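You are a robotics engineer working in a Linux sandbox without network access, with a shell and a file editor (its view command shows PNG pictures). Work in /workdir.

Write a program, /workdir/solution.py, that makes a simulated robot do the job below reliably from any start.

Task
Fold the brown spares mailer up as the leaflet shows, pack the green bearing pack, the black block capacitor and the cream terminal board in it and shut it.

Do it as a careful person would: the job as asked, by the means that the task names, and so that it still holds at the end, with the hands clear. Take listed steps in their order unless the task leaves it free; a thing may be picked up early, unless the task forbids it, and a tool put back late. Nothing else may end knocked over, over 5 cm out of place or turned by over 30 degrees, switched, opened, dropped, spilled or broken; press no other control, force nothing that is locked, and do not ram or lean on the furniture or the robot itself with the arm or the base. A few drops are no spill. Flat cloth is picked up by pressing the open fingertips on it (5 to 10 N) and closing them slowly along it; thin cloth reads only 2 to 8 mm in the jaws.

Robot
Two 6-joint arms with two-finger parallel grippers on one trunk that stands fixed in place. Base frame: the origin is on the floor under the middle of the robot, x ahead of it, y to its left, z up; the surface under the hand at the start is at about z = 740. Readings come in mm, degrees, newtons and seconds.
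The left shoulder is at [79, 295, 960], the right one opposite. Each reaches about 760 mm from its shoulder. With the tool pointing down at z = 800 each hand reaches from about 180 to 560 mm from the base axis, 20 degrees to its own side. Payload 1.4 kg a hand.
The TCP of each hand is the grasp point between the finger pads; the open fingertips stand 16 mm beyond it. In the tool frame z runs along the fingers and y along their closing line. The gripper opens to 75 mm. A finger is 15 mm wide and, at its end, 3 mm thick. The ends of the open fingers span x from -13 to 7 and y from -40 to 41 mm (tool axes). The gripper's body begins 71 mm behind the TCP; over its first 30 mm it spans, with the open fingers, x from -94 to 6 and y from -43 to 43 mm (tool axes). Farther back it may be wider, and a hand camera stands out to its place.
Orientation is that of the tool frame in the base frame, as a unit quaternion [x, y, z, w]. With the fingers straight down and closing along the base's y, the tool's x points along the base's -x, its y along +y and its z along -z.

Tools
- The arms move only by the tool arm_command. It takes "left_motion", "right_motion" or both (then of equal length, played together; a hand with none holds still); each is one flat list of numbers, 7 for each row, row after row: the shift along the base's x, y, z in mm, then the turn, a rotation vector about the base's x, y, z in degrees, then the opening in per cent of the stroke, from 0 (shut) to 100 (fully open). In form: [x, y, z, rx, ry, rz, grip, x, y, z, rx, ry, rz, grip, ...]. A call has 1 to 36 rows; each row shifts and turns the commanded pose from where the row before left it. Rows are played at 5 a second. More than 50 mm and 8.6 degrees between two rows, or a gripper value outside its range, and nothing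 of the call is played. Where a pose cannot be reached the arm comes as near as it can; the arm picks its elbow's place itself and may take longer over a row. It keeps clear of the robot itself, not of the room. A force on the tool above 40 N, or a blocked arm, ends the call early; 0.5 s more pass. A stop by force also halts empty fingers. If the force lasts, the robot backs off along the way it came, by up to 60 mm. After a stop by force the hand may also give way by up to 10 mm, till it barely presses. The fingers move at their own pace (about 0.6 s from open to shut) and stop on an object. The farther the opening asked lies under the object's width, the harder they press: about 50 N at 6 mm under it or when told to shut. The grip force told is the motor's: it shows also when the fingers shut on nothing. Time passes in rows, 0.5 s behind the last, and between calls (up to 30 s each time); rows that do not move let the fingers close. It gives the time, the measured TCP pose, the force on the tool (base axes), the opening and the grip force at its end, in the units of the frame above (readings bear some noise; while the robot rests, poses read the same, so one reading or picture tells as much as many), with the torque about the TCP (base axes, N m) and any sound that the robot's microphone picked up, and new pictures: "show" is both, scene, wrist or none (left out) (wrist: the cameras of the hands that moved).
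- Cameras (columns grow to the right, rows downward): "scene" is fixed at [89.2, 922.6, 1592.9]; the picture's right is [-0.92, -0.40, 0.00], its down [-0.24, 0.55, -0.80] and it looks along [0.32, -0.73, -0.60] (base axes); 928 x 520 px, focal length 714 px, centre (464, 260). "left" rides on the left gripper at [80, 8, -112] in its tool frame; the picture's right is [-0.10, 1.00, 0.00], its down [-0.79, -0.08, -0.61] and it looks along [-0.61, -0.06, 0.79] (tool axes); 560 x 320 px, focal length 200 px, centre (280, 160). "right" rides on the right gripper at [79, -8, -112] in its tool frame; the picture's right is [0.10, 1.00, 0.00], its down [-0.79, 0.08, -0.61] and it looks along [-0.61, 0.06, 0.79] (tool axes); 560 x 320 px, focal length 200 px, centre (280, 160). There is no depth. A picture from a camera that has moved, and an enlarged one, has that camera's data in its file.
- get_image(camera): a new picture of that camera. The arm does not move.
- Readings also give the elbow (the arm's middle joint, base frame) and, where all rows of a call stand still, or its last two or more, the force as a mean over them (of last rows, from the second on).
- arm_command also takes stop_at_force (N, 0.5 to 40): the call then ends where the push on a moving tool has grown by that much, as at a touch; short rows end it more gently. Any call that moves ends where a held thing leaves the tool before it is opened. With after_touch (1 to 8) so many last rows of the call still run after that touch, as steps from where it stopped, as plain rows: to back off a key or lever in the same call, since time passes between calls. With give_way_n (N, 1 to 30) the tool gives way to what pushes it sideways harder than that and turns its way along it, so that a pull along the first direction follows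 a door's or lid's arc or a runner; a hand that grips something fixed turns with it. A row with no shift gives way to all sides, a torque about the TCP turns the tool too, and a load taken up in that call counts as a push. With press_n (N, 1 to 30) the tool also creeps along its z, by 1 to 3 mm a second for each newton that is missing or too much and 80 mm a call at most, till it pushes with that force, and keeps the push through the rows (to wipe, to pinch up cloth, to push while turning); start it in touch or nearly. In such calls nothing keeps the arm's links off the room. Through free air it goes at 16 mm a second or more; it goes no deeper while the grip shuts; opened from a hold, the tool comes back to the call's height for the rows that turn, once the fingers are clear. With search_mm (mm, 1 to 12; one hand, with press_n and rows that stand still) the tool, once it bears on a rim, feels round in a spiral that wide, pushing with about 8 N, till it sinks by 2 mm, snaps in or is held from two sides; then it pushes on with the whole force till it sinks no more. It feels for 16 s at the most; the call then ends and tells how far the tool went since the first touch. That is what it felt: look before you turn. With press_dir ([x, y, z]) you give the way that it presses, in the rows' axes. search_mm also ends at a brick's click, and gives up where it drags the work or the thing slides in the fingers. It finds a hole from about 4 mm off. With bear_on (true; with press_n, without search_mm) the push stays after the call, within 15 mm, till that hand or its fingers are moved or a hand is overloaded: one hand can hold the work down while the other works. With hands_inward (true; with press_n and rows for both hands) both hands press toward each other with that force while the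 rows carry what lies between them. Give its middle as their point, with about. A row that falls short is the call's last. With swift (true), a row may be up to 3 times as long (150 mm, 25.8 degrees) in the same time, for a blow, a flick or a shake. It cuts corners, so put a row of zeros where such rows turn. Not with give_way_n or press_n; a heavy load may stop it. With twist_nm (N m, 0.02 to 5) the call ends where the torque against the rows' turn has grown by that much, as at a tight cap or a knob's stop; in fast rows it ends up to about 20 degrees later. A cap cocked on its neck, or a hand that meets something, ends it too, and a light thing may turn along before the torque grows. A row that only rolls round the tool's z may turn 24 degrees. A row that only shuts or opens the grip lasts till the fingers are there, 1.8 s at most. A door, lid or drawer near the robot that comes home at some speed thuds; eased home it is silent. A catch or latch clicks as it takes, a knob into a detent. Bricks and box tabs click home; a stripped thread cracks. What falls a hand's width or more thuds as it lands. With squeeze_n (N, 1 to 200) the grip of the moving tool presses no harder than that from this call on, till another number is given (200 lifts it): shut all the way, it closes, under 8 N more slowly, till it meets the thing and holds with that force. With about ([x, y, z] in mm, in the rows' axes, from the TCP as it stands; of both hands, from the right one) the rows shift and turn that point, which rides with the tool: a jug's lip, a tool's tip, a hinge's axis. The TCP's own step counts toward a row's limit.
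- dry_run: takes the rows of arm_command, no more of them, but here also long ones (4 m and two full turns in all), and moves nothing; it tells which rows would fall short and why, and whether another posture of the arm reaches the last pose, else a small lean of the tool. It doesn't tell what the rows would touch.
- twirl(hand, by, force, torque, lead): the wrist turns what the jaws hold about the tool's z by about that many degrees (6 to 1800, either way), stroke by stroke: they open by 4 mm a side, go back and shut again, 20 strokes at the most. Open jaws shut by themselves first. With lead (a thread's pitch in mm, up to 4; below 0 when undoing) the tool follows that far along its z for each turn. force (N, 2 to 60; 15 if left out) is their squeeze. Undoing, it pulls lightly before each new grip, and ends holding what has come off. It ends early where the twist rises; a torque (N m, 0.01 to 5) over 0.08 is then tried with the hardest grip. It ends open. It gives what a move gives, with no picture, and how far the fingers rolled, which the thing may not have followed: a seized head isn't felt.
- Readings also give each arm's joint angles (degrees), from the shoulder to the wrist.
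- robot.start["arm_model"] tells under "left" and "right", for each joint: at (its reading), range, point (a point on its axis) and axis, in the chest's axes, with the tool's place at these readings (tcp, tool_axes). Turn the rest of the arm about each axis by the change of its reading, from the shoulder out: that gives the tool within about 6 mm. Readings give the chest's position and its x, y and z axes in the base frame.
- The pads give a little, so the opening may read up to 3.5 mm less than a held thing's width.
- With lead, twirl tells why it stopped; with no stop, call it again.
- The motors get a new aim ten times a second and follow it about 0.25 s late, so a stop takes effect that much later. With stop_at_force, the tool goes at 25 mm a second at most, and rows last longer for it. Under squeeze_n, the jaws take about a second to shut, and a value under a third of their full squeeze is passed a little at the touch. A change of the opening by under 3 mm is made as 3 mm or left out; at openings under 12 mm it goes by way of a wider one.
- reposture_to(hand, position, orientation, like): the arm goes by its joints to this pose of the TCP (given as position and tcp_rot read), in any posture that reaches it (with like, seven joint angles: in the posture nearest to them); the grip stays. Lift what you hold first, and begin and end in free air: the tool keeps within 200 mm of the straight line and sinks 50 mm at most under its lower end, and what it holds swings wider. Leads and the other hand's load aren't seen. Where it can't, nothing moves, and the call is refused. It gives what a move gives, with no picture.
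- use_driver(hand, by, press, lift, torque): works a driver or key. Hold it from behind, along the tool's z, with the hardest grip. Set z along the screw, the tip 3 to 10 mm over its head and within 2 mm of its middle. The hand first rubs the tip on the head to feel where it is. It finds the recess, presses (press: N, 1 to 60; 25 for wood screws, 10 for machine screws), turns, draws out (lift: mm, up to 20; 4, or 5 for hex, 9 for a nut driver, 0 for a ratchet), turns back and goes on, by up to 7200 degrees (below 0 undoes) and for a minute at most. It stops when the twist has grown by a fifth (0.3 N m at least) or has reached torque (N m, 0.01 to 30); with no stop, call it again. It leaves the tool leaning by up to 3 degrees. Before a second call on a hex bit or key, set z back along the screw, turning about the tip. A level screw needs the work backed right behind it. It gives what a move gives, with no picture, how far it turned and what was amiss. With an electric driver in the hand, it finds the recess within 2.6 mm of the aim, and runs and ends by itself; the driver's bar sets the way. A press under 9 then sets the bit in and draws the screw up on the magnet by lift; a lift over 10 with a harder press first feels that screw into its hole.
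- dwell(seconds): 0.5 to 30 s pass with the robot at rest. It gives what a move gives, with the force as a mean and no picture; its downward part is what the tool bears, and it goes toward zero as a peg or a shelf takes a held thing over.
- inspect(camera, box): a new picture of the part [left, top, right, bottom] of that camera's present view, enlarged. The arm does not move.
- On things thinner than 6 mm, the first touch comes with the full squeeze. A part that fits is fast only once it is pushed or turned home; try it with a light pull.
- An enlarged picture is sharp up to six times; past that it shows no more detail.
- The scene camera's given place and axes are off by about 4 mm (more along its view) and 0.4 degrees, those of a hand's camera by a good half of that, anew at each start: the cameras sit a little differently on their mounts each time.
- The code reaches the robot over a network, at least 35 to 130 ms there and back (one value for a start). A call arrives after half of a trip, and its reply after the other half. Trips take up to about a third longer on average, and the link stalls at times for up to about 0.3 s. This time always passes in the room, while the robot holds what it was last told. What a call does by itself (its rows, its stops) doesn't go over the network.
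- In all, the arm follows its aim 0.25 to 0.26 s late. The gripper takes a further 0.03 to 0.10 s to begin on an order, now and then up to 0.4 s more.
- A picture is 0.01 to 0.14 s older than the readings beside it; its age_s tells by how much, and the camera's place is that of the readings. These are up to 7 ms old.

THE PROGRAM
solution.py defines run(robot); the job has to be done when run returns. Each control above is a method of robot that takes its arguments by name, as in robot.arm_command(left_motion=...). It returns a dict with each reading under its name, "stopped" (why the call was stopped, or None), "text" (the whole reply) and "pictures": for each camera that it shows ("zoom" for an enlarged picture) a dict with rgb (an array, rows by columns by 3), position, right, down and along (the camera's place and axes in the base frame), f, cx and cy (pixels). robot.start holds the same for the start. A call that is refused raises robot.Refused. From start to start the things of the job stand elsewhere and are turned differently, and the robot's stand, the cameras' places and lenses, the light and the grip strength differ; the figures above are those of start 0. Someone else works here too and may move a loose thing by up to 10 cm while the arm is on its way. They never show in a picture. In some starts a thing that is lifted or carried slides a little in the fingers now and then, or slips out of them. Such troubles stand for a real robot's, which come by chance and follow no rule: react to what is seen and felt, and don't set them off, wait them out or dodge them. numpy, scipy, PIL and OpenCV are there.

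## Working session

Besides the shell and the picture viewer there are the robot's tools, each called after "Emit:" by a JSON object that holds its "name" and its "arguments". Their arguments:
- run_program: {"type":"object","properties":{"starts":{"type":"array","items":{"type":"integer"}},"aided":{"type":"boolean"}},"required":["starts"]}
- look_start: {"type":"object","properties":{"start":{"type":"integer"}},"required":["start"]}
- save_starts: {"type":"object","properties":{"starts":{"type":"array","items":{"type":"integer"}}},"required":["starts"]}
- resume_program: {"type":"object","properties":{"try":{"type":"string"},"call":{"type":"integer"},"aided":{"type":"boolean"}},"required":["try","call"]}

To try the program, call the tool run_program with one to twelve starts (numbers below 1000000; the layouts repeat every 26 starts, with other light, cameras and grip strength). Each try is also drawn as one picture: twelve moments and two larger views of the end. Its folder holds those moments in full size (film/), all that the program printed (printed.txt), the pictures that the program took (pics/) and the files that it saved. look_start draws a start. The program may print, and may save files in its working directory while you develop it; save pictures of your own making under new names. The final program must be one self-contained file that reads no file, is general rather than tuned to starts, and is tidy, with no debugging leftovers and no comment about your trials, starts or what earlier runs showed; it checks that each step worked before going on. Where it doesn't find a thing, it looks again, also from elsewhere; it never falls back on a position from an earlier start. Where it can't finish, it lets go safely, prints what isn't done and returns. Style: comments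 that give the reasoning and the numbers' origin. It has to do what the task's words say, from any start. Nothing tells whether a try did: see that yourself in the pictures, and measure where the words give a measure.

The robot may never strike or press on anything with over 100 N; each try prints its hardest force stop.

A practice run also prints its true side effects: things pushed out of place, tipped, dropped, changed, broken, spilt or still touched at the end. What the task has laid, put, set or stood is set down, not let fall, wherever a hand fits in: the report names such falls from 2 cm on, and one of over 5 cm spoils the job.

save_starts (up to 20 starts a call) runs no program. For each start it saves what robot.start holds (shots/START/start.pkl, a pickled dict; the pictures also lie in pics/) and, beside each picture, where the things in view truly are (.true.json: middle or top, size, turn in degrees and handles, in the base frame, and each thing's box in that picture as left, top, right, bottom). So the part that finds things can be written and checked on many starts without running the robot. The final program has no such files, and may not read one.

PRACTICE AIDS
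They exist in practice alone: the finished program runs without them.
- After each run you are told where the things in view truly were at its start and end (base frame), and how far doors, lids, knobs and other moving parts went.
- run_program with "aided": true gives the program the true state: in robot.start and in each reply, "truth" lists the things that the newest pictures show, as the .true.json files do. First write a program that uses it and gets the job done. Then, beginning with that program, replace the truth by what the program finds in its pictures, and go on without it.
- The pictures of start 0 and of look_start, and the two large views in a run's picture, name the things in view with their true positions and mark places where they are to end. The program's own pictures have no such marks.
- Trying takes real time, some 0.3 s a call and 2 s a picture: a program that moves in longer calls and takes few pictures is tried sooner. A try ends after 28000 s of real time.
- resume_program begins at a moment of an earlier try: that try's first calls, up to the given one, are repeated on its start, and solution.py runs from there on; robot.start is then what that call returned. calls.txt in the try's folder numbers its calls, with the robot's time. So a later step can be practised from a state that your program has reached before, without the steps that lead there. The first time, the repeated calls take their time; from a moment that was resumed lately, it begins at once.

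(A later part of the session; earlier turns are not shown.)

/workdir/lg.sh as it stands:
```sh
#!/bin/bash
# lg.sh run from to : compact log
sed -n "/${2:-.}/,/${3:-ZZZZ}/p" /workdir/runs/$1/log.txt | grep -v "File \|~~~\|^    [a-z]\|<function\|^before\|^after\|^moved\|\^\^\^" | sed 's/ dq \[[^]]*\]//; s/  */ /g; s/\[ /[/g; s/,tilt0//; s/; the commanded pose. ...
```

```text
truly, at the end (base frame, mm): brown spares mailer middle [414.0, -15.0, 741.0], turned -80.0 degrees; green bearing pack middle [535.0, 380.0, 749.0], turned -168.0 degrees; brown spares mailer inside top [418.0, -14.0, 743.0], turned -80.0 degrees; black block capacitor middle [332.0, 378.0, 750.0], turned 17.0 degrees; cream terminal board middle [510.0, -346.0, 751.0], turned -5.0 degrees; brown spares mailer left lid wing middle [472.0, 95.0, 854.0], turned to 0.3 degrees (shut 90.0, open 0.0); brown spares mailer right lid wing middle [498.0, -99.0, 855.0], turned to 19.2 degrees (shut 90.0, open 0.0); brown spares mailer left inner wall middle [383.0, 163.0, 747.0], turned to 9.9 degrees (shut 90.0, open 0.0); brown spares mailer right front ear middle [398.0, -107.0, 769.0], turned to 83.7 degrees (shut 90.0, open 0.0); brown spares mailer tuck flap middle [503.0, 0.0, 932.0], turned to -1.2 degrees (shut 90.0, open 0.0); brown spares mailer left front ear middle [368.0, 64.0, 769.0], turned to 86.9 degrees (shut 90.0, open 0.0); brown spares mailer left wall top middle [388.0, 133.0, 742.0], turned to 0.5 degrees (shut 90.0, open 0.0); brown spares mailer right inner wall middle [445.0, -193.0, 747.0], turned to 10.6 degrees (shut 90.0, open 0.0); brown spares mailer left back ear middle [435.0, 76.0, 773.0], turned to 87.8 degrees (shut 90.0, open 0.0); brown spares mailer left outer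 wall middle [394.0, 101.0, 742.0], turned to 0.5 degrees (shut 90.0, open 0.0); brown spares mailer right wall top middle [439.0, -163.0, 742.0], turned to 1.0 degrees (shut 90.0, open 0.0)
truly, parts that move: brown spares mailer left outer wall turns from 90 (shut) to 0 (open) degrees: -0 at the start, -0.1 to 0.5 on the way, 0.5 at the end; brown spares mailer left wall top turns from 90 (shut) to 0 (open) degrees: 0 at the start, -0.1 to 0.6 on the way, 0.5 at the end; brown spares mailer left front ear turns from 90 (shut) to 0 (open) degrees: -0 at the start, -45.3 to 151.1 on the way, 86.9 at the end; brown spares mailer right front ear turns from 90 (shut) to 0 (open) degrees: -0 at the start, -45.3 to 147.6 on the way, 83.7 at the end; brown spares mailer left inner wall turns from 90 (shut) to 0 (open) degrees: 0 at the start, -0.2 to 10.8 on the way, 9.9 at the end; brown spares mailer left back ear turns from 90 (shut) to 0 (open) degrees: 0 at the start, -5.3 to 150.6 on the way, 87.8 at the end; brown spares mailer front wall turns from 90 (shut) to 0 (open) degrees: -0 at the start, -0 to 151.1 on the way, 90.2 at the end; brown spares mailer right outer wall turns from 90 (shut) to 0 (open) degrees: 0 at the start, -0.2 to 0.5 on the way, 0.1 at the end
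FAILED eft, True)
    ~~~~~~~~~~~~~~~^^^^^^^^^^^^^^^^^
  File "solution.py", line 2048, in latch_side
    raise Stuck(f"the {side}side wall did not latch")
<run_path>.Stuck: the left side wall did not latch

start 18: the program ran to its end; ended at 780 s after 357 calls; force stops 0; side effects: none; picture: runs/062_start18/film.png
truly, at the start (base frame, mm): brown spares mailer middle [469.0, -72.0, 741.0], turned -87.0 degrees; green bearing pack middle [523.0, 262.0, 749.0], turned -70.0 degrees; brown spares mailer inside top [473.0, -72.0, 743.0], turned -87.0 degrees; black block capacitor middle [696.0, 104.0, 750.0], turned 13.0 degrees; cream terminal board middle [407.0, -386.0, 751.0], turned -152.0 degrees; brown spares mailer right front ear middle [391.0, -186.0, 741.0], turned to -0.0 degrees (shut 90.0, open 0.0); brown spares mailer front wall middle [384.0, -76.0, 741.0], turned to 0.0 degrees (shut 90.0, open 0.0); brown spares mailer right outer wall middle [475.0, -189.0, 741.0], turned to -0.0 degrees (shut 90.0, open 0.0); brown spares mailer left front ear middle [380.0, 33.0, 741.0], turned to -0.0 degrees (shut 90.0, open 0.0); brown spares mailer right wall top middle [477.0, -222.0, 741.0], turned to 0.0 degrees (shut 90.0, open 0.0); brown spares mailer right inner wall middle [478.0, -254.0, 741.0], turned to 0.0 degrees (shut 90.0, open 0.0); brown spares mailer left outer wall middle [463.0, 45.0, 741.0], turned to -0.0 degrees (shut 90.0, open 0.0); brown spares mailer right back ear middle [559.0, -178.0, 741.0], turned to 0.0 degrees (shut 90.0, open 0.0); brown spares mailer back wall middle [555.0, -68.0, 741.0], turned to -0.0 degrees (shut 90.0, open 0.0); brown spares mailer left wall top middle [462.0, 78.0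, 741.0], turned to 0.0 degrees (shut 90.0, open 0.0); brown spares mailer left inner wall middle [460.0, 109.0, 741.0], turned to 0.0 degrees (shut 90.0, open 0.0)
truly, at the end (base frame, mm): brown spares mailer middle [425.0, 17.0, 741.0], turned -78.0 degrees; green bearing pack middle [566.0, 309.0, 749.0], turned 1.0 degrees; brown spares mailer inside top [429.0, 17.0, 743.0], turned -78.0 degrees; black block capacitor middle [484.0, 323.0, 750.0], turned 1.0 degrees; cream terminal board middle [407.0, -386.0, 751.0], turned -152.0 degrees; brown spares mailer left lid wing middle [482.0, 129.0, 853.0], turned to 0.1 degrees (shut 90.0, open 0.0); brown spares mailer tuck flap middle [518.0, 36.0, 931.0], turned to -1.1 degrees (shut 90.0, open 0.0); brown spares mailer left front ear middle [375.0, 95.0, 770.0], turned to 86.4 degrees (shut 90.0, open 0.0); brown spares mailer left inner wall middle [388.0, 194.0, 746.0], turned to 9.1 degrees (shut 90.0, open 0.0); brown spares mailer left wall top middle [394.0, 163.0, 742.0], turned to 0.7 degrees (shut 90.0, open 0.0); brown spares mailer right lid wing middle [515.0, -64.0, 854.0], turned to 18.6 degrees (shut 90.0, open 0.0); brown spares mailer right front ear middle [410.0, -74.0, 770.0], turned to 87.3 degrees (shut 90.0, open 0.0); brown spares mailer left back ear middle [444.0, 108.0, 774.0], turned to 88.3 degrees (shut 90.0, open 0.0); brown spares mailer left outer wall middle [401.0, 132.0, 742.0], turned to 0.0 degrees (shut 90.0, open 0.0); brown spares mailer lid middle [502.0, 33.0, 852.0], turned to -0.2 degrees (shut 90.0, open 0.0); brown spares mailer right inner wall middle [461.0, -161.0, 746.0], turned to 5.8 degrees (shut 90.0, open 0.0)
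truly, parts that move: brown spares mailer right front ear turns from 90 (shut) to 0 (open) degrees: -0 at the start, -28.1 to 153.6 on the way, 87.3 at the end; brown spares mailer front wall turns from 90 (shut) to 0 (open) degrees: 0 at the start, 0 to 147 on the way, 87.8 at the end; brown spares mailer right outer wall turns from 90 (shut) to 0 (open) degrees: -0 at the start, -0.1 to 0.4 on the way, 0 at the end; brown spares mailer left front ear turns from 90 (shut) to 0 (open) degrees: -0 at the start, -28.1 to 151.2 on the way, 86.4 at the end; brown spares mailer right wall top turns from 90 (shut) to 0 (open) degrees: 0 at the start, -0.1 to 2.1 on the way, 2.1 at the end; brown spares mailer right inner wall turns from 90 (shut) to 0 (open) degrees: 0 at the start, -0.3 to 5.8 on the way, 5.8 at the end; brown spares mailer left outer wall turns from 90 (shut) to 0 (open) degrees: -0 at the start, -0.1 to 0.1 on the way, 0 at the end; brown spares mailer right back ear turns from 90 (shut) to 0 (open) degrees: 0 at the start, -3.2 to 150 on the way, 87.2 at the end
FAILED eft, True)
    ~~~~~~~~~~~~~~~^^^^^^^^^^^^^^^^^
  File "solution.py", line 2048, in latch_side
    raise Stuck(f"the {side}side wall did not latch")
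<run_path>.Stuck: the left side wall did not latch

start 22: the program ran to its end; ended at 605 s after 267 calls; force stops 0; side effects: none; picture: runs/062_start22/film.png
truly, at the start (base frame, mm): brown spares mailer middle [359.0, 154.0, 742.0], turned -94.0 degrees; green bearing pack middle [386.0, 357.0, 752.0], turned 35.0 degrees; brown spares mailer inside top [363.0, 154.0, 743.0], turned -94.0 degrees; black block capacitor middle [274.0, 348.0, 750.0], turned 35.0 degrees; cream terminal board middle [505.0, -191.0, 751.0], turned -138.0 degrees; brown spares mailer right front ear middle [267.0, 51.0, 742.0], turned to -0.0 degrees (shut 90.0, open 0.0); brown spares mailer right wall top middle [348.0, 5.0, 742.0], turned to 0.0 degrees (shut 90.0, open 0.0); brown spares mailer right inner wall middle [346.0, -27.0, 742.0], turned to 0.0 degrees (shut 90.0, open 0.0); brown spares mailer right outer wall middle [351.0, 37.0, 742.0], turned to -0.0 degrees (shut 90.0, open 0.0); brown spares mailer left wall top middle [371.0, 304.0, 742.0], turned to -0.0 degrees (shut 90.0, open 0.0); brown spares mailer left outer wall middle [368.0, 271.0, 742.0], turned to 0.0 degrees (shut 90.0, open 0.0); brown spares mailer left front ear middle [284.0, 270.0, 742.0], turned to -0.0 degrees (shut 90.0, open 0.0); brown spares mailer left inner wall middle [373.0, 335.0, 741.0], turned to 0.0 degrees (shut 90.0, open 0.0); brown spares mailer front wall middle [275.0, 161.0, 742.0], turned to -0.0 degrees (shut 90.0, open 0.0); brown spares mailer right back ear middle [435.0, 38.0, 741.0], turned to 0.0 degrees (shut 90.0, open 0.0); brown spares mailer left back ear middle [452.0, 257.0, 741.0], turned to 0.0 degrees (shut 90.0, open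 0.0)
truly, at the end (base frame, mm): brown spares mailer middle [417.0, -20.0, 741.0], turned -82.0 degrees; green bearing pack middle [510.0, 363.0, 749.0], turned 7.0 degrees; brown spares mailer inside top [421.0, -19.0, 743.0], turned -82.0 degrees; black block capacitor middle [282.0, 359.0, 750.0], turned 150.0 degrees; cream terminal board middle [504.0, -340.0, 751.0], turned 176.0 degrees; brown spares mailer left lid wing middle [484.0, 88.0, 853.0], turned to 19.3 degrees (shut 90.0, open 0.0); brown spares mailer right front ear middle [395.0, -110.0, 772.0], turned to 87.9 degrees (shut 90.0, open 0.0); brown spares mailer left inner wall middle [390.0, 160.0, 747.0], turned to 9.4 degrees (shut 90.0, open 0.0); brown spares mailer right lid wing middle [519.0, -104.0, 850.0], turned to 0.8 degrees (shut 90.0, open 0.0); brown spares mailer left front ear middle [369.0, 61.0, 772.0], turned to 86.1 degrees (shut 90.0, open 0.0); brown spares mailer left wall top middle [395.0, 129.0, 742.0], turned to 0.5 degrees (shut 90.0, open 0.0); brown spares mailer right inner wall middle [443.0, -199.0, 745.0], turned to 6.2 degrees (shut 90.0, open 0.0); brown spares mailer right wall top middle [439.0, -168.0, 742.0], turned to 0.4 degrees (shut 90.0, open 0.0); brown spares mailer front wall middle [358.0, -28.0, 770.0], turned to 83.3 degrees (shut 90.0, open 0.0); brown spares mailer left back ear middle [442.0, 71.0, 774.0], turned to 87.8 degrees (shut 90.0, open 0.0); brown spares mailer right back ear middle [468.0, -100.0, 774.0], turned to 85.7 degrees (shut 90.0, open 0.0)
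truly, parts that move: brown spares mailer right front ear turns from 90 (shut) to 0 (open) degrees: -0 at the start, -11.2 to 153.9 on the way, 87.9 at the end; brown spares mailer right wall top turns from 90 (shut) to 0 (open) degrees: 0 at the start, -0.2 to 1 on the way, 0.4 at the end; brown spares mailer right inner wall turns from 90 (shut) to 0 (open) degrees: 0 at the start, -0.6 to 6.2 on the way, 6.2 at the end; brown spares mailer right outer wall turns from 90 (shut) to 0 (open) degrees: -0 at the start, -0.1 to 0.4 on the way, 0 at the end; brown spares mailer left wall top turns from 90 (shut) to 0 (open) degrees: -0 at the start, -0.3 to 0.7 on the way, 0.5 at the end; brown spares mailer left outer wall turns from 90 (shut) to 0 (open) degrees: 0 at the start, -0.1 to 0.5 on the way, 0.2 at the end; brown spares mailer left front ear turns from 90 (shut) to 0 (open) degrees: -0 at the start, -11.2 to 149.6 on the way, 86.1 at the end; brown spares mailer left inner wall turns from 90 (shut) to 0 (open) degrees: 0 at the start, -0.3 to 9.4 on the way, 9.4 at the end
FAILED eft, True)
    ~~~~~~~~~~~~~~~^^^^^^^^^^^^^^^^^
  File "solution.py", line 2048, in latch_side
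    raise Stuck(f"the {side}side wall did not latch")
<run_path>.Stuck: the left side wall did not latch
```

```bash
cd /workdir; for s in 15 18 22; do echo "=== $s"; ./lg.sh 062_start$s 'CHECKPOINT ears' | grep -v "^CHECKPOINT retry\|^\[look" | head -12; done; for s in 1 7; do echo "=== $s"; ./lg.sh 062_start$s 'CHECKPOINT s2' | head -14; done
```

```text
=== 15

CHECKPOINT ears call 252
 !! 256 left hand OOR: row 11 (row 11: the arm would meet the robot's body; short by 18.0 mm and 0.0 degrees)
TROUBLE Stopped('an arm fell short of its pose')
RETRY side 0
 !! 267 left hand OOR: row 11 (row 11: the arm would meet the robot's body; short by 12.0 mm and 0.0 degrees)
TROUBLE Stopped('an arm fell short of its pose')
RETRY side 0
 !! 277 left hand OOR: row 11 (row 11: the arm would meet the robot's body; short by 8.0 mm and 0.0 degrees)
TROUBLE Stopped('an arm fell short of its pose')
RETRY side 0
 !! 287 left hand OOR: row 11 (row 11: the arm would meet the robot's body; short by 14.0 mm and 0.0 degrees)
=== 18

CHECKPOINT ears call 311
 !! 316 left hand OOR: row 11 (row 11: the arm would meet the robot's body; short by 8.0 mm and 0.0 degrees)
TROUBLE Stopped('an arm fell short of its pose')
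 !! 317 left hand OOR: row 1 (row 1: the arm would meet the robot's body; short by 17.0 mm and 6.0 degrees)
RETRY side 0
 !! 326 left hand OOR: row 11 (row 11: the arm would meet the robot's body; short by 5.0 mm and 0.0 degrees)
TROUBLE Stopped('an arm fell short of its pose')
RETRY side 0
 !! 336 left hand OOR: row 11 (row 11: the arm would meet the robot's body; short by 7.0 mm and 0.0 degrees)
TROUBLE Stopped('an arm fell short of its pose')
 !! 337 left hand OOR: row 12 (row 12: the arm would meet the robot's body; short by 5.0 mm and 0.0 degrees)
=== 22

CHECKPOINT ears call 223
 !! 226 left hand OOR: row 11 (row 11: the arm would meet the robot's body; short by 14.0 mm and 0.0 degrees)
TROUBLE Stopped('an arm fell short of its pose')
RETRY side 0
 !! 236 left hand OOR: row 11 (row 11: the arm would meet the robot's body; short by 7.0 mm and 0.0 degrees)
TROUBLE Stopped('an arm fell short of its pose')
RETRY side 0
 !! 246 left hand OOR: row 11 (row 11: the arm would meet the robot's body; short by 12.0 mm and 0.0 degrees)
TROUBLE Stopped('an arm fell short of its pose')
RETRY side 0
 !! 256 left hand OOR: row 11 (row 11: the arm would meet the robot's body; short by 9.0 mm and 0.0 degrees)
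=== 1

CHECKPOINT s2 call 303
== sides done, cpu 20
 !! 304 left hand OOR: row 14 (row 14: the arm would meet the other arm; short by 6.0 mm and 0.0 degrees)
 !! 304 right hand OOR: row 14 (row 14: the arm would meet the other arm; short by 18.0 mm and 0.0 degrees)
TROUBLE Stopped('an arm fell short of its pose')
[look lid] c312 t677 box(418,-9,-86)   share 0.89 (420,-7,-86) lid-2 FW89 BW89 | d(1.5,1.3,-0.1) RIW+3
 !! 313 left hand OOR: row 14 (row 14: the arm would meet the other arm; short by 6.0 mm and 0.0 degrees)
 !! 313 right hand OOR: row 14 (row 14: the arm would meet the other arm; short by 16.0 mm and 0.0 degrees)
TROUBLE Stopped('an arm fell short of its pose')
[look lid] c321 t693 box(421,-7,-88)   share 0.90 (423,-6,-88) lid-2 FW89 BW90 | d(1.4,0.9,-0.0) RIW+3
 !! 322 left hand OOR: row 14 (row 14: the arm would meet the other arm; short by 11.0 mm and 2.0 degrees)
 !! 322 right hand OOR: row 14 (row 14: the arm would meet the other arm; short by 10.0 mm and 0.0 degrees)
TROUBLE Stopped('an arm fell short of its pose')
=== 7

CHECKPOINT s2 call 244
== sides done, cpu 86
 !! 245 left hand OOR: row 14 (row 14: the arm would meet the other arm; short by 6.0 mm and 0.0 degrees)
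 !! 245 right hand OOR: row 14 (row 14: the arm would meet the other arm; short by 14.0 mm and 1.0 degrees)
TROUBLE Stopped('an arm fell short of its pose')
[look lid] c253 t588 box(410,-15,-88)   share 0.86 (413,-13,-88) lid-3 FW89 BW89 | d(2.9,1.6,0.3) tuck+3
 !! 254 left hand OOR: row 15 (row 15: the arm would meet the other arm; short by 10.0 mm and 2.0 degrees)
 !! 254 right hand OOR: row 15 (row 15: the arm would meet the other arm; short by 12.0 mm and 1.0 degrees)
TROUBLE Stopped('an arm fell short of its pose')
[look lid] c262 t604 box(412,-14,-89)   share 0.85 (416,-13,-89) lid-3 FW89 BW89 | d(3.3,1.3,-0.0) tuck+3
 !! 263 right hand OOR: row 15 (row 15: the arm would meet the other arm; short by 21.0 mm and 1.0 degrees)
TROUBLE Stopped('an arm fell short of its pose')
[look lid] c271 t620 box(414,-13,-90) FW89  share 0.86 (417,-11,-90) lid-3 FW89 BW89 | d(2.5,2.0,0.0) tuck+4
```

```bash
cd /workdir; for s in 1 7; do echo "=== $s"; ./lg.sh 062_start$s 'CHECKPOINT s2' | tail -n +14 | head -22; done; grep -h "OOR\|out of reach\|stopped\|blocked" runs/062_*/log.txt | sed 's/.*!! [0-9]* //; s/row [0-9]*//g; s/short by.*//' | sort | uniq -c
```

```text
=== 1
TROUBLE Stopped('an arm fell short of its pose')
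[look lid] c330 t709 box(424,-5,-90) FW89  share 0.90 (426,-4,-90) lid-2 FW89 BW90 | d(1.1,0.4,0.3) RIW+3
 spot black block capacitor 1.61 [544. 323.] 186
 err [0.6 -0.4] 0.0
 grip miss [-4. -1.2 -1.4] lean 20
 opening 46.0 47.0
 !! 340 the left forearm leant on something, up to 5 N
 hang 19.907307984452586
 !! 341 the left forearm leant on something, up to 5 N
 !! 343 the left forearm leant on something, up to 4 N
 hang 20.56961934701235
 !! 344 the left forearm leant on something, up to 5 N
 !! 345 the left forearm leant on something, up to 5 N
 hang 20.81304290862556
TROUBLE Stopped("the black block capacitor doesn't go in")
 !! 346 the left forearm leant on something, up to 4 N
 spot black block capacitor 1.27 [539. 329.] 6
 err [-1.4 -2.3] 1.0
[look ] c358 t752 box(486,-5,-91,tilt89) lid1  share 0.49 (541,-6,-91) FW120 BW82 lid62 | d(54.8,-1.7,-0.2) FW+31 BW-8 lid+61 tuck+28 RIW+3 RLW+3
[look ] c361 t752 box(486,-5,-91,tilt89)   share 0.57 (542,-5,-91) FW119 BW83 lid73 | d(56.0,-0.0,-0.1) FW+30 BW-7 lid+72 tuck+3 RIW+3 RLW-82 LLW-3
[look ] c365 t819 box(486,-5,-91,tilt89)   share 0.63 (541,-5,-91) FW113 BW83 lid68 | d(54.1,-0.8,0.0) FW+24 BW-6 lid+68 tuck+26 RIW+3 RLW-96
[look ] c369 t850 box(486,-5,-91,tilt89)   share 0.54 (544,-2,-91) FW120 BW87 lid59 | d(57.1,3.2,0.0) FW+31 BW-3 lid+59 tuck+15 RIW+3 LLW+10
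=== 7
[look lid] c271 t620 box(414,-13,-90) FW89  share 0.86 (417,-11,-90) lid-3 FW89 BW89 | d(2.5,2.0,0.0) tuck+4
 spot black block capacitor 1.70 [508. 354.] 198
 err [-0.3 -1.2] -2.0
 grip miss [0.3 -0.1 0.1] lean 20
 opening 46.2 47.0
 !! 281 the left forearm leant on something, up to 5 N
 hang 18.003492202336474
 !! 284 the left forearm leant on something, up to 6 N
 hang 18.690161195433006
 !! 285 the left forearm leant on something, up to 4 N
 !! 286 the left forearm leant on something, up to 4 N
 hang 20.810180343536786
TROUBLE Stopped("the black block capacitor doesn't go in")
 spot black block capacitor 1.61 [508. 354.] 198
 err [-0.3 -2.2] -2.0
[look ] c299 t662 box(474,-13,-91,tilt90)   share 0.56 (530,-11,-90) FW114 BW87 lid64 | d(56.1,1.4,0.6) FW+25 BW-3 lid+65 tuck+20 RLW-5 LLW-26
[look ] c302 t662 box(474,-13,-91,tilt90)   share 0.61 (533,-11,-90) FW113 BW86 lid63 | d(58.4,1.5,0.6) FW+24 BW-4 lid+64 tuck+26 RLW-8 LLW-11
[look ] c306 t724 box(474,-13,-91,tilt90)   share 0.59 (528,-13,-90) FW120 BW86 lid67 | d(53.6,-0.6,0.6) FW+31 BW-3 lid+68 tuck+7 RLW-25 LLW-52
[look ] c310 t755 box(474,-13,-91,tilt90)   share 0.51 (533,-11,-90) FW113 BW88 lid63 | d(58.7,2.0,0.7) FW+24 lid+63 tuck+4 LLW-3
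Traceback (most recent call last):
<run_path>.Stuck: the mailer was lost from sight

      1 TROUBLE Stopped('stopped in  (left hand): the force on the tool passed its limit at 40 N (the readings are from after the stop); the commanded pose is now the measured one')
      5 TROUBLE Stopped('stopped in  (right hand): the force on the tool passed its limit at 40 N (the readings are from after the stop); the commanded pose is now the measured one')
      1 left hand out of reach, approached as far as the arm can:  (: the arm can't take that pose from this posture; 
     13 left hand out of reach, approached as far as the arm can:  (: the arm would meet the other arm; 
     15 left hand out of reach, approached as far as the arm can:  (: the arm would meet the robot's body; 
      3 right hand out of reach, approached as far as the arm can:  (: the arm can't take that pose from this posture; 
     13 right hand out of reach, approached as far as the arm can:  (: the arm would meet the other arm; 
      1 stopped in  (left hand): the force on the tool passed its limit at 40 N (the readings are from after the stop); the commanded pose is now the measured one
      4 stopped in  (left hand): the held thing left the tool; the commanded pose is now the measured one
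      5 stopped in  (right hand): the force on the tool passed its limit at 40 N (the readings are from after the stop); the commanded pose is now the measured one
      1 stopped in  (right hand): the held thing left the tool; the commanded pose is now the measured one
```

```bash
cd /workdir; for s in 2 8; do echo "=== $s"; ./lg.sh 062_start$s 'CHECKPOINT s2' | grep -v "OOR\|TROUBLE Stopped('an arm fell\|^\[look lid" | head -42; done
```

```text
=== 2

CHECKPOINT s2 call 320
== sides done, cpu 27
 spot green bearing pack 1.80 [385. 349.] 9
 err [2.9 -0.5] 1.0
 grip miss [-0.6 -1.1 -0.1] lean 20
 opening 49.5 50.0
 !! 354 the left forearm leant on something, up to 6 N
 hang 17.0559689568164
 !! 355 the left forearm leant on something, up to 4 N
 hang 17.641459602491864
 !! 359 the left forearm leant on something, up to 4 N
 !! 360 the left forearm leant on something, up to 4 N
 hang 18.19876341865563
TROUBLE Stopped("the green bearing pack doesn't go in")
 !! 361 the left forearm leant on something, up to 4 N
 spot green bearing pack 0.00 [656. 476.] 0
 spot green bearing pack 1.67 [381. 349.] 9
 err [1.9 -1.5] 1.0
[look ] c378 t781 box(419,-4,-85) 
 green [379.1 350.5 749. ] yaw -82.0 in box [-357.1 -8.9 9. ] 3 tilt 0  share 0.89 (421,-5,-85) FW90 BW90 lid-1 | d(1.4,-0.4,-0.3) 
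 spot green bearing pack 1.82 [382. 349.] 9
 err [2.9 -1.5] 1.0
 grip miss [-2. -1. -0.9] lean 20
 opening 49.5 50.0
 !! 385 the left forearm leant on something, up to 5 N
 hang 18.62189434856259
 !! 386 the left forearm leant on something, up to 4 N
 !! 387 the left forearm leant on something, up to 4 N
 hang 18.447494106050954
 !! 388 the left forearm leant on something, up to 5 N
 !! 389 the left forearm leant on something, up to 5 N
 hang 19.179982469436368
TROUBLE Stopped("the green bearing pack doesn't go in")
 !! 390 the left forearm leant on something, up to 4 N
 spot green bearing pack 0.00 [556. 476.] 0
 spot green bearing pack 1.68 [377. 349.] 9
 err [1.9 -0.5] 0.0
[look ] c407 t828 box(422,-4,-86) 
 green [375.1 349.5 749. ] yaw -81.0 in box [-356.4 -22.2 9. ] 5 tilt 0  share 0.91 (424,-5,-86) FW90 BW90 lid-2 | d(1.9,-0.4,0.3) 
 spot green bearing pack 1.81 [379. 349.] 9
 err [3.9 -0.5] 0.0
=== 8

CHECKPOINT s2 call 321
== sides done, cpu 15
 spot black block capacitor 1.59 [553. 320.] 180
 err [1.2 1.5] -2.0
 grip miss [3.9 0.9 3.6] lean 20
 opening 46.4 47.0
 hang 12.528823836505808
 hang -0.8570785422771223
 spot black block capacitor 1.00 [418. -2.] 357
 err [-0.8 2.5] -3.0
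 out -65.0
[look ] c374 t749 box(422,5,-92) 
 black [418.8 -4.5 753. ] yaw 0.0 in box [9.1 -2.7 13. ] 92 tilt 0  share 0.94 (424,5,-92) FW89 BW90 lid-9 | d(1.9,0.2,0.3) 
 spot green bearing pack 1.87 [522. 409.] 30
 err [0.2 0.5] 1.0
 grip miss [0.3 0.9 0.9] lean 20
 opening 49.4 50.0
 !! 386 the left forearm leant on something, up to 5 N
 hang 15.8745970126663
 !! 387 the left forearm leant on something, up to 4 N
 !! 390 the left forearm leant on something, up to 5 N
 hang 15.469120917521195
 !! 391 the left forearm leant on something, up to 5 N
 !! 394 the left forearm leant on something, up to 5 N
 hang 16.361441875594437
TROUBLE Stopped("the green bearing pack doesn't go in")
 !! 395 the left forearm leant on something, up to 5 N
 spot green bearing pack 1.79 [522. 406.] 30
 err [-0.8 -0.5] 0.0
[look ] c407 t797 box(436,17,-103) FW89 LLW15
 black [430.8 9.5 753. ] yaw -12.0 in box [7.9 -3.3 13. ] 91 tilt 0  share 0.93 (437,16,-103) FW89 BW90 lid-9 | d(1.1,-0.1,-0.4) 
 spot green bearing pack 1.86 [523. 408.] 30
 err [0.2 1.5] 0.0
 grip miss [-0.1 0.7 -0.5] lean 20
 opening 49.4 50.0
 !! 418 the left forearm leant on something, up to 6 N
 hang 23.265338539104278
 !! 419 the left forearm leant on something, up to 6 N
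 !! 420 the left forearm leant on something, up to 7 N
 hang 23.07905031188284
 !! 421 the left forearm leant on something, up to 6 N
```

```bash
cd /workdir; for r in 056_start5 056_start15 056_start0 062_start11 062_start12 062_start4 062_start6 062_start3; do echo "== $r"; grep "leant\|CHECKPOINT [a-z0-9]* \|would meet" runs/$r/log.txt | grep -v retry | sed 's/CHECKPOINT //; s/ call//; s/ *!! //; s/forearm leant on something, up to//; s/ out of reach.*would meet//; s/the //g' | tr '\n' ';' | cut -c1-700; echo; done
```

```text
== 056_start5
placed 76;prised 94;wing 111;132 left  5 N;137 left  10 N;back 140;walls 162;ears 220;s1 246;s2 266;packed 321;wings 347;flaps 358;

== 056_start15
placed 85;prised 111;wing 126;153 right  6 N;back 156;walls 179;ears 295;

== 056_start0
placed 76;prised 94;wing 126;151 left  5 N;back 154;walls 179;ears 274;s1 301;s2 320;packed 381;wings 417;flaps 427;

== 062_start11
placed 84;prised 108;wing 123;147 right  9 N;back 150;walls 166;ears 233;s1 256;s2 275;276 left hand other arm; short by 12.0 mm and 2.0 degrees);276 right hand other arm; short by 8.0 mm and 0.0 degrees);packed 349;wings 375;flaps 386;

== 062_start12
placed 106;prised 134;wing 149;175 left  7 N;back 178;walls 193;ears 247;s1 274;s2 293;294 left hand other arm; short by 6.0 mm and 0.0 degrees);294 right hand other arm; short by 20.0 mm and 0.0 degrees);303 right hand other arm; short by 6.0 mm and 0.0 degrees);packed 378;wings 403;flaps 414;

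== 062_start4
placed 65;prised 112;wing 146;169 left  6 N;back 172;walls 196;ears 277;s1 299;s2 329;330 left hand other arm; short by 6.0 mm and 0.0 degrees);packed 427;wings 452;flaps 463;

== 062_start6
placed 92;prised 105;wing 117;138 right  5 N;back 141;walls 164;ears 226;

== 062_start3
placed 75;prised 87;wing 101;back 128;walls 149;
```

```bash
cd /workdir; ./lg.sh 062_start3 'CHECKPOINT back' | grep -v "^CHECKPOINT retry" | head -48;  ./lg.sh 062_start6 'CHECKPOINT wing' | grep -v "^CHECKPOINT retry" | head -50
```

```text
CHECKPOINT back call 128
[look ] c135 t315 box(411,-14,-81) BW80 RBE1  share 0.94 (410,-16,-81) FW15 BW68 lid2 | d(-0.6,-1.7,-0.4) BW-11
felt 0.4
[under] c141 t325 box(411,-14,-81) BW69  r tip [38.2 -111.6 3.7] miss [1.8 -0.4 0.5] F [0.2 -0.2 0.8] gap 0.0
[upright] c142 t328 box(418,-17,-77) BW71 FW81  r tip [45.5 -57.6 50.4] miss [-5.5 -3.4 -1.4] F [-1.6 5.7 -2. ] gap 0.0
[flat] c144 t330 box(418,-16,-77) FW140 LFE-10 RFE-10  r tip [40.6 -14.7 33.5] miss [-0.6 -4.9 -4.1] F [-0.3 2.3 -5.1] gap 0.0
[look FW] c149 t346 box(418,-16,-77) FW83 LFE-0 RFE-0  share 0.92 (417,-17,-77) FW87 BW69 lid2 | d(-1.0,-1.6,-0.2) FW+3 LFE-3
CHECKPOINT walls call 149
== walls done, cpu 17
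 !! 153 stopped in row 3 (right hand): the force on the tool passed its limit at 40 N (the readings are from after the stop)
TROUBLE Stopped('stopped in row 3 (right hand): the force on the tool passed its limit at 40 N (the readings are from after the stop)
[look RFE RBE] c161 t371 box(418,-16,-77)   share 0.91 (417,-17,-77) RFE-2 RBE1 FW86 BW69 lid2 | d(-0.6,-1.2,-0.3) FW+3 LLW+3
RETRY ['right front ear', 'right back ear']
[flat] c164 t382 box(418,-16,-77) BW26 RBE116  r tip [52.9 32.6 20.3] miss [1. 0.6 -0.3] F [-0.4 1.5 -0.4] gap 0.0
[flat] c167 t394 box(418,-16,-77) BW31 FW77 RBE67 RFE155  r tip [53.4 -35.1 16.2] miss [0.5 1.9 3.8] F [0. -0.7 0.2] gap 0.0
[look RFE RBE] c172 t407 box(418,-16,-77) RFE90  share 0.79 (415,-15,-77) RFE93 RBE64 FW81 BW27 lid4 | d(-2.4,1.2,0.1) FW+3 BW-4 lid+4 RFE+3 RBE-3 ROW-3 RWT+3 RLW-3
RETRY ['right back ear']
[look ] c181 t434 box(423,3,-89) BW33 FW84  share 0.86 (422,5,-89) FW87 BW30 lid4 | d(-0.8,1.7,-0.0) FW+3 BW-4 lid+4 ROW-4 RWT+3
[look RFE RBE] c186 t445 box(423,3,-89)   share 0.83 (422,5,-89) RFE91 RBE69 FW86 BW31 lid2 | d(-0.8,1.8,-0.1) ROW-3 RWT+3 RLW-3
lean 20 force 18.0 landed 5.6 1.0
slid 5 -2.1 0.8
gap 73.8 miss [2.8 3.7 1. ]
[rolled] c198 t471 box(421,7,-88) FW85 RFE111 RIW4 RWT2  r tip [156.2 -6. 18. ] miss [4.1 -4. 7.3] F [0.6 -1.2 -12.5] gap 51.2
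[look RIW] c203 t477 box(420,8,-89) FW81 RFE90  share 0.84 (419,10,-89) RIW5 FW84 BW33 lid-0 | d(-1.0,1.6,-0.4) FW+3 ROW-3 RLW-3
RETRY ['right inner wall']
lean 20 force 20.0 landed 5.0 0.9
slid 5 -4.5 0.9
gap 73.8 miss [3.1 3.6 1.4]
[rolled] c215 t499 box(416,15,-87) BW35 FW92 RFE101 RIW6 RWT-0  r tip [157.9 -3.7 21.9] miss [0. -6.3 3.4] F [-2.1 -0.8 -9.1] gap 55.8
[look RIW] c220 t506 box(414,17,-88) FW81 RFE90 RWT2  share 0.86 (414,18,-88) RIW7 FW85 BW36 lid-2 | d(-0.0,0.6,-0.2) FW+4 RLW-3
RETRY ['right inner wall']
lean 20 force 22.0 landed 6.4 0.8
slid 4 -4.6 1.0
gap 73.8 miss [5.7 3.6 2.1]
[rolled] c228 t525 box(415,25,-89) RFE100 RIW47 RWT4  r tip [161.2 -13.4 19.4] miss [-3.4 3.5 5.9] F [1. -0.4 -18.1] gap 55.9
[look RIW] c233 t532 box(414,25,-89) RFE90 RIW20 RWT2  share 0.86 (413,25,-89) RIW17 FW84 BW37 lid-3 | d(-0.3,-0.2,-0.5) FW+4 RWT+3 RLW-3
[flat] c236 t542 box(415,25,-90) BW32  l tip [53. 39.2 25.1] miss [1. -6. -5.1] F [0.5 -0.1 -0.1] gap 0.0
[flat] c240 t554 box(415,25,-90) FW77 LFE157  l tip [55.3 -38.6 14.9] miss [-1.3 5.2 4.7] F [-1.6 0.2 0. ] gap 0.0
[look LFE LBE] c245 t566 box(415,25,-90) LFE89  share 0.87 (414,24,-90) LFE87 LBE-4 FW81 BW33 lid-2 | d(-1.2,-0.7,0.2) FW+4 RFE+4 RWT+3 RIW-3 RLW-3 LFE-3 LBE-3
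RETRY ['left back ear']
[flat] c247 t578 box(415,25,-90) LBE1  l tip [54.6 40. 24.5] miss [-0.6 -6.8 -4.5] F [-0.7 0.2 -0.2] gap 0.0
[look LFE LBE] c252 t590 box(415,25,-90)   share 0.82 (414,25,-90) LFE85 LBE-2 FW81 BW34 lid-2 | d(-0.9,-0.2,0.0) FW+4 RFE+4 RWT+3 RIW-3 RLW-3 LFE-4 LBE-3 LIW+3
RETRY ['left back ear']
[flat] c254 t601 box(416,25,-90) BW35  l tip [54.9 40. 24.2] miss [-1. -6.8 -4.2] F [-0.5 -0.4 -0.8] gap 0.0
[look LFE LBE] c259 t613 box(416,25,-90)   share 0.82 (414,24,-90) LFE86 LBE-1 FW81 BW36 lid-2 | d(-1.8,-0.6,-0.1) FW+4 RFE+5 RWT+4 RIW-3 RLW-3 LFE-4 LOW-3 LIW+3
RETRY ['left back ear']
[flat] c261 t625 box(416,24,-90) BW32 LBE-2  l tip [54.3 40.8 23.4] miss [-0.3 -7.6 -3.4] F [-0.3 -0.1 -0.2] gap 0.0

CHECKPOINT wing call 117
felt -0.2
[under] c123 t296 box(398,-8,-90) LLW24  l tip [94.9 177.9 23.1] miss [-1.9 0.1 -2.8] F [-1.2 0.5 -0. ] gap 36.2
[wing held] c124 t298 box(398,-8,-91) LLW26  l tip [98.5 179.9 14. ] miss [-3.9 -1.7 0.9] F [-0.8 -0. 0.1] gap 12.6
[lifted] c125 t302 box(398,-7,-90) BW59 LLW39 lid-5  l tip [98.2 110.2 115.5] miss [-3.9 -4.7 -2. ] F [-0. -3.3 1.3] gap 2.4
[look BW] c131 t311 box(398,-7,-90) BW25 LLW19 lid-0  share 0.96 (399,-8,-91) BW24 FW17 lid2 | d(0.5,-1.2,-0.7) 
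[flat] c136 t323 box(399,-9,-92) BW135 LBE-2 lid-15 RBE-2  l tip [67.9 30.7 35.1] miss [-1.9 -4.1 -0.7] F [0. -8.4 -8.6] gap 0.0
 !! 138 the right forearm leant on something, up to 5 N
[look BW] c141 t338 box(399,-9,-92) BW137 LBE-4 lid-17  share 0.92 (400,-9,-92) BW77 FW17 lid-3 | d(1.3,0.3,-0.1) BW-60 lid+14 LBE+5
CHECKPOINT back call 141
[look ] c149 t351 box(406,-9,-92) BW78 LBE2 lid-5  share 0.95 (408,-8,-92) FW14 BW70 lid-4 | d(1.7,0.5,-0.3) BW-8
felt -1.0
[under] c156 t362 box(406,-9,-92) BW71  r tip [41.8 -119.6 1.7] miss [-2. 7.7 1.2] F [-0.4 3.2 -3.9] gap 0.0
[upright] c157 t364 box(406,-9,-92) FW93  r tip [39.1 -57.2 54. ] miss [0.8 -3.8 -4.7] F [-1.7 6.8 -3.1] gap 0.0
[flat] c159 t367 box(406,-9,-92) FW145 LFE-21 RFE-21  r tip [45. -21.5 30.2] miss [-5. 1.8 -0.8] F [-3.4 8.8 -12.4] gap 0.0
[look FW] c164 t383 box(407,-9,-92) FW147 LFE-13 RFE-13  share 0.93 (409,-8,-92) FW87 BW70 lid-4 | d(2.1,0.5,-0.2) FW-60
CHECKPOINT walls call 164
== walls done, cpu 10
[flat] c168 t394 box(407,-9,-92) FW87 RBE146  r tip [54.6 33.2 21.5] miss [-0.6 0. -1.5] F [-1. 1. -0.5] gap 0.0
[flat] c172 t406 box(407,-9,-92) FW80 RBE86 RFE154  r tip [52.6 -35.7 20.9] miss [1.3 2.5 -0.9] F [0.5 -0.5 -0.2] gap 0.0
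[look RFE RBE] c177 t419 box(407,-9,-92) RFE86  share 0.88 (408,-9,-92) RFE80 RBE86 FW83 BW71 lid-5 | d(1.1,0.3,-0.2) FW+4 RFE-6
lean 20 force 18.0 landed 6.4 0.7
slid 5 -2.4 0.7
gap 73.3 miss [1.8 3.1 1.1]
[rolled] c189 t442 box(411,-4,-94) BW80 RBE98 RFE103 RIW30 RWT13  r tip [161.9 -13.8 21.6] miss [-1.8 3.8 3.7] F [0.7 0.1 -14.3] gap 59.5
[look RIW] c194 t449 box(412,-2,-95) BW78 RBE86 RFE87 RIW9 RWT1  share 0.86 (413,-2,-95) RIW10 FW82 BW78 lid-5 | d(1.4,0.2,0.1) FW+4 RFE-8
[flat] c200 t462 box(412,-2,-95) BW42 LBE132  l tip [52.3 31. 19.1] miss [1.7 2.1 0.9] F [-0.6 2.7 0.6] gap 0.0
[flat] c204 t474 box(412,-2,-95) BW54 LBE77 LFE154  l tip [54.5 -36. 21.2] miss [-0.5 2.8 -1.2] F [-1.2 0. -0.2] gap 0.0
[look LFE LBE] c209 t487 box(412,-2,-95) LFE88  share 0.92 (414,-3,-95) LFE89 LBE78 FW79 BW55 lid-7 | d(2.0,-0.9,0.1) RFE-9 LLW-3
lean 20 force 18.0 landed 5.3 1.3
slid 5 -4.8 1.4
gap 69.8 miss [0.3 -5.2 1.2]
[rolled] c221 t514 box(413,-9,-94) BW56 LFE93 LIW38 LWT3  l tip [165.5 -10.5 20.5] miss [-7.9 0.6 4.9] F [-0.7 -1.3 -13.7] gap 51.8
[look LIW] c226 t520 box(413,-11,-93) LBE76 LFE88 LIW11 LWT-0  share 0.93 (414,-12,-94) LIW10 FW79 BW57 lid-7 | d(1.1,-0.8,-0.5) RFE-9 LWT+3 LLW-3
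CHECKPOINT ears call 226
felt 0.5
[under] c233 t538 box(413,-11,-93) FW88 LIW18 LOW3 LWT2  l tip [192.9 -18. 8.8] miss [2.1 4. -2.5] F [-1.4 0.6 -0.4] gap 0.0
[propped] c238 t553 box(419,-4,-87) LBE93 LFE90 LIW63 LOW90 LWT31 RBE96  l tip [74.4 -17.6 46.7] miss [-4.5 3.6 3.4] F [-0.5 -0.2 -2.4] gap 62.7
[rolled] c239 t555 box(428,-19,-86) BW58 LBE90 LIW102 LWT12 RBE116  l tip [63.9 -7. 55.3] miss [16.2 -7. -25.9] F [1.3 4.1 -10.6] gap 37.8
TROUBLE Stopped('the inner wall does not roll down')
[look LOW] c245 t566 box(427,-19,-85) LBE77 LFE88 LIW53 LOW51 LWT14 RBE86  share 0.87 (429,-16,-85) LOW71 FW86 BW60 lid-7 | d(1.7,2.4,-0.1) RFE-9 LOW+20 LWT-10 LIW-40
RETRY side 0
[propped] c252 t608 box(435,-28,-71) BW56 LIW97 LOW54 LWT8 RBE119  l tip [68.7 -14.2 43.5] miss [1.2 0.2 6.6] F [0.7 -2.1 1.6] gap 61.4
[rolled] c253 t611 box(446,-32,-79,tilt15) BW63 LBE123 LFE152 LIW110 LOW93 LWT-8 RBE156 ROW2  l tip [43.5 -1.5 44.7] miss [36.7 -12.5 -15.3] F [4.9 -1.4 0.8] gap 56.5
TROUBLE Stopped('the inner wall does not roll down')
[look LOW] c259 t622 box(431,-54,-61) BW61 FW86 LBE77 LFE89 LIW62 LOW52 LWT-3 RBE89 ROW0  share 0.89 (431,-54,-61) LOW50 FW84 BW62 lid-6 | d(0.4,-0.1,-0.5) RBE-5 LWT+8 LIW-7 LLW-3
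RETRY side 0
[look ] c266 t669 box(422,1,-90) BW62  share 0.87 (422,-0,-91) FW86 BW63 lid-6 | d(0.5,-1.1,-0.5) LWT+7 LIW-6 LLW-3
[look ] c269 t669 box(422,1,-90)   share 0.89 (423,2,-90) FW88 BW64 lid-7 | d(0.6,0.4,-0.4) RFE-6 ROW-3 LWT+7 LIW-7
```

```bash
cd /workdir; for s in 1 2 3 4 6 7 8 11 12 15 18 22; do echo -n "$s: "; grep "^RETRY\|^TROUBLE" runs/062_start$s/log.txt | grep -v "fell short" | sed "s/RETRY //; s/TROUBLE Stopped('stopped in row [0-9]* (\([a-z]*\) hand).*/F40 \1/; s/TROUBLE //; s/[]['\"]//g" | uniq -c | sed 's/  */ /g' | tr '\n' ';' | cut -c1-400; echo; done; ./lg.sh 062_start4 'CHECKPOINT flaps' | grep -v "^CHECKPOINT retry" | head -32; ./lg.sh 062_start11 'CHECKPOINT flaps'; ./lg.sh 062_start12 'CHECKPOINT flaps'
```

```text
1:  1 right lid wing; 1 left inner wall; 1 side 0; 1 Stopped(the black block capacitor doesnt go in);

2:  2 F40 right; 1 front wall; 2 side 0; 4 Stopped(the green bearing pack doesnt go in);

3:  1 F40 right; 1 right front ear, right back ear; 1 right back ear; 2 right inner wall; 5 left back ear;

4:  1 F40 right; 1 front wall; 1 right lid wing; 1 left inner wall; 1 Dropped(a part slipped from the fingers); 1 Stopped(the lid does not come down); 4 lid; 1 Stopped(the lid does not come down); 1 lid;

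6:  1 Stopped(the inner wall does not roll down); 1 side 0; 1 Stopped(the inner wall does not roll down); 3 side 0;

7:  1 Stopped(the black block capacitor doesnt go in);

8:  2 Stopped(the green bearing pack doesnt go in); 2 Dropped(a part slipped from the fingers);

11:  1 front wall; 1 left inner wall;

12:  1 front wall;

15:  1 front wall; 1 F40 right; 1 front wall; 1 F40 left; 1 left inner wall; 4 side 0;

18:  1 Dropped(a part slipped from the fingers); 1 right inner wall; 4 side 0;

22:  1 front wall; 4 side 0;


CHECKPOINT flaps call 463
== flaps done, cpu 6
[-23 59] c469 t922 box(420,-9,-88)   r tip [3.5 102. 204.5] miss [-0.2 -2.4 -4.8] F [0.3 -0.7 0.4] gap 41.9
lead [-1.7 -0.1 -3.4]
[4 90] c473 t925 box(420,-9,-88) BW91 lid4 tuck98  r tip [4.8 28.9 172. ] miss [-1.3 4.6 1.8] F [0.7 -0.9 -1.2] gap 41.9
lead [3. 0.1 0.6]
[38 113] c479 t930 box(420,-9,-88) lid29 tuck126  r tip [5. -1.8 119.5] miss [-1.6 -15.5 -1.8] F [0.4 0.4 -1.7] gap 41.9
lead [-13.7 -0.5 -1.5]
[67] c489 t938 box(420,-9,-88) lid70 tuck111  r tip [5.9 -35.9 75.8] miss [-2.6 9.9 6.7] F [-1. 4.6 -5.5] gap 41.9
lead [7.5 0.3 5. ] 8.55632222106168
TROUBLE Stopped('the lid does not come down')
[look lid] c495 t945 box(420,-9,-88) lid40 tuck73  share 0.76 (421,-9,-88) lid39 FW93 BW92 | d(1.3,0.1,-0.3) FW+3 tuck-8 LWT+4 LIW-3
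RETRY ['lid']
[39 65] c500 t953 box(420,-9,-88)   r tip [3.3 -25.5 148.4] miss [0.5 -1.7 -1.1] F [-0.2 0.1 -0.7] gap 41.9
lead [-1.4 -0. -0.8]
[42 90] c504 t956 box(420,-9,-88) lid47 tuck90  r tip [2. -24.7 126.6] miss [1.3 -2.5 -2.2] F [0.2 1.6 -1.3] gap 42.2
lead [-2.7 -0.1 -1.9]
[47 113] c510 t960 box(434,-10,-85) lid54 tuck102
 green [427.7 30.3 752. ] yaw 94.0 in box [-40.4 -2.5 12. ] 179 tilt 0
 black [433.7 -15.7 753. ] yaw -176.0 in box [6. -0.5 13. ] -91 tilt 0
 cream [435.7 -55.7 754. ] yaw 4.0 in box [46. -2. 14.] 89 tilt 0  r tip [6.1 -11.2 111.5] miss [-2.7 -14.2 -4.8] F [-0.2 1.5 -1.3] gap 42.2
lead [-12.7 -0.4 -3.8]
[67] c518 t966 box(437,-10,-85) LWT78 lid69 tuck92
 green [430.7 30.3 752. ] yaw 93.0 in box [-40.4 -2.5 12. ] 178 tilt 0
 black [436.7 -15.7 753. ] yaw -177.0 in box [6. -0.5 13. ] -92 tilt 0  r tip [8.1 -27.7 80.8] miss [-4.7 7.6 6.7] F [0.2 1.5 -1.4] gap 42.2
lead [7.8 0.2 7. ] 1.383680560156151
[shut] c520 t969 box(437,-10,-85) FW91 lid85 tuck56  r tip [6.7 -41.6 66.1] miss [-3.4 -6.5 -1. ] F [-1.1 -0.7 -9.4] gap 72.2
[look lid] c525 t983 box(437,-9,-85) lid53 tuck58  share 0.93 (439,-9,-85) lid52 FW91 BW92 | d(2.6,0.0,-0.5) RLW+40 LWT+4 LIW-3
RETRY ['lid']
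[52 59] c530 t992 box(437,-9,-85) RWT82 tuck62  r tip [3.9 -43.9 124.3] miss [-0.4 -0. 1. ] F [0.5 -1.1 1.6] gap 41.9
lead [-0.1 -0. 0.7]

CHECKPOINT flaps call 386
== flaps done, cpu 6
[-19 49] c392 t818 box(433,-23,-89) lid-20  r tip [3.7 99.1 209.3] miss [-0.3 -3.6 -5. ] F [-0.2 -0.1 -0.8] gap 42.0
lead [-2.5 -0. -3.4]
[6 90] c396 t821 box(433,-23,-89) BW90 lid8 tuck93  r tip [5.4 25.7 171. ] miss [-2. 2.2 0.5] F [0. 0.3 -3.9] gap 42.0
lead [1. 0. -0.5]
[38 113] c402 t827 box(433,-23,-89) lid33 tuck120  r tip [5. -3.5 120.3] miss [-1.9 -10.7 -1.2] F [-0.5 1.9 -4.5] gap 42.0
lead [-9.2 -0.2 -0.7]
[67] c412 t835 box(433,-23,-89) lid68 tuck113  r tip [5.8 -32.3 76.1] miss [-2.3 3.2 2.9] F [0.6 0.6 -1.8] gap 42.2
lead [2.1 0. 2.2] 5.318385883690832
[shut] c414 t838 box(433,-23,-89) lid91 tuck88  r tip [7.4 -46.3 58.3] miss [-4. -4.7 4.4] F [-0.1 -1.3 -6.2] gap 71.5
[look lid] c419 t852 box(433,-23,-89)   share 0.92 (434,-23,-89) lid127 FW89 BW89 | d(1.5,-0.5,-0.1) BW-3 lid+35 tuck-38 LWT+3 LLW+5
== shut done, cpu 5

CHECKPOINT flaps call 414
== flaps done, cpu 6
[-21 50] c419 t891 box(432,2,-87) lid-22  r tip [5.3 101. 202.4] miss [-2. -2.4 1.2] F [-0.2 -0.3 0.1] gap 41.9
lead [-1.7 -0.1 0.9]
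[5 90] c423 t895 box(432,2,-87) lid8 tuck93  r tip [5.9 27.2 170.7] miss [-2.5 3.7 6.6] F [0.1 0.4 -3.4] gap 41.9
lead [2.5 0.1 5.4]
[38 113] c429 t900 box(432,2,-87) lid32 tuck121  r tip [5.2 -3.4 119.2] miss [-2.1 -10.5 -0.4] F [-0.2 1.4 -3. ] gap 42.1
lead [-8.9 -0.5 -0.2]
 !! 435 stopped in row 1 (right hand): the held thing left the tool
[67] c439 t909 box(432,2,-87) lid66 tuck114  r tip [5.9 -31.5 77.4] miss [-2.5 0.7 1.7] F [-0.9 2.6 -4.5] gap 42.4
lead [-0.3 -0. 1.1] 3.9014028612927802
[shut] c441 t912 box(432,2,-87) lid91 tuck88  r tip [6.4 -45.5 57.7] miss [-3.1 -6.7 4.5] F [0.1 -1.4 -6.3] gap 72.5
[look lid] c448 t927 box(432,2,-87)   share 0.93 (433,2,-87) lid120 FW88 BW89 | d(0.6,0.3,-0.1) lid+29
== shut done, cpu 4
```

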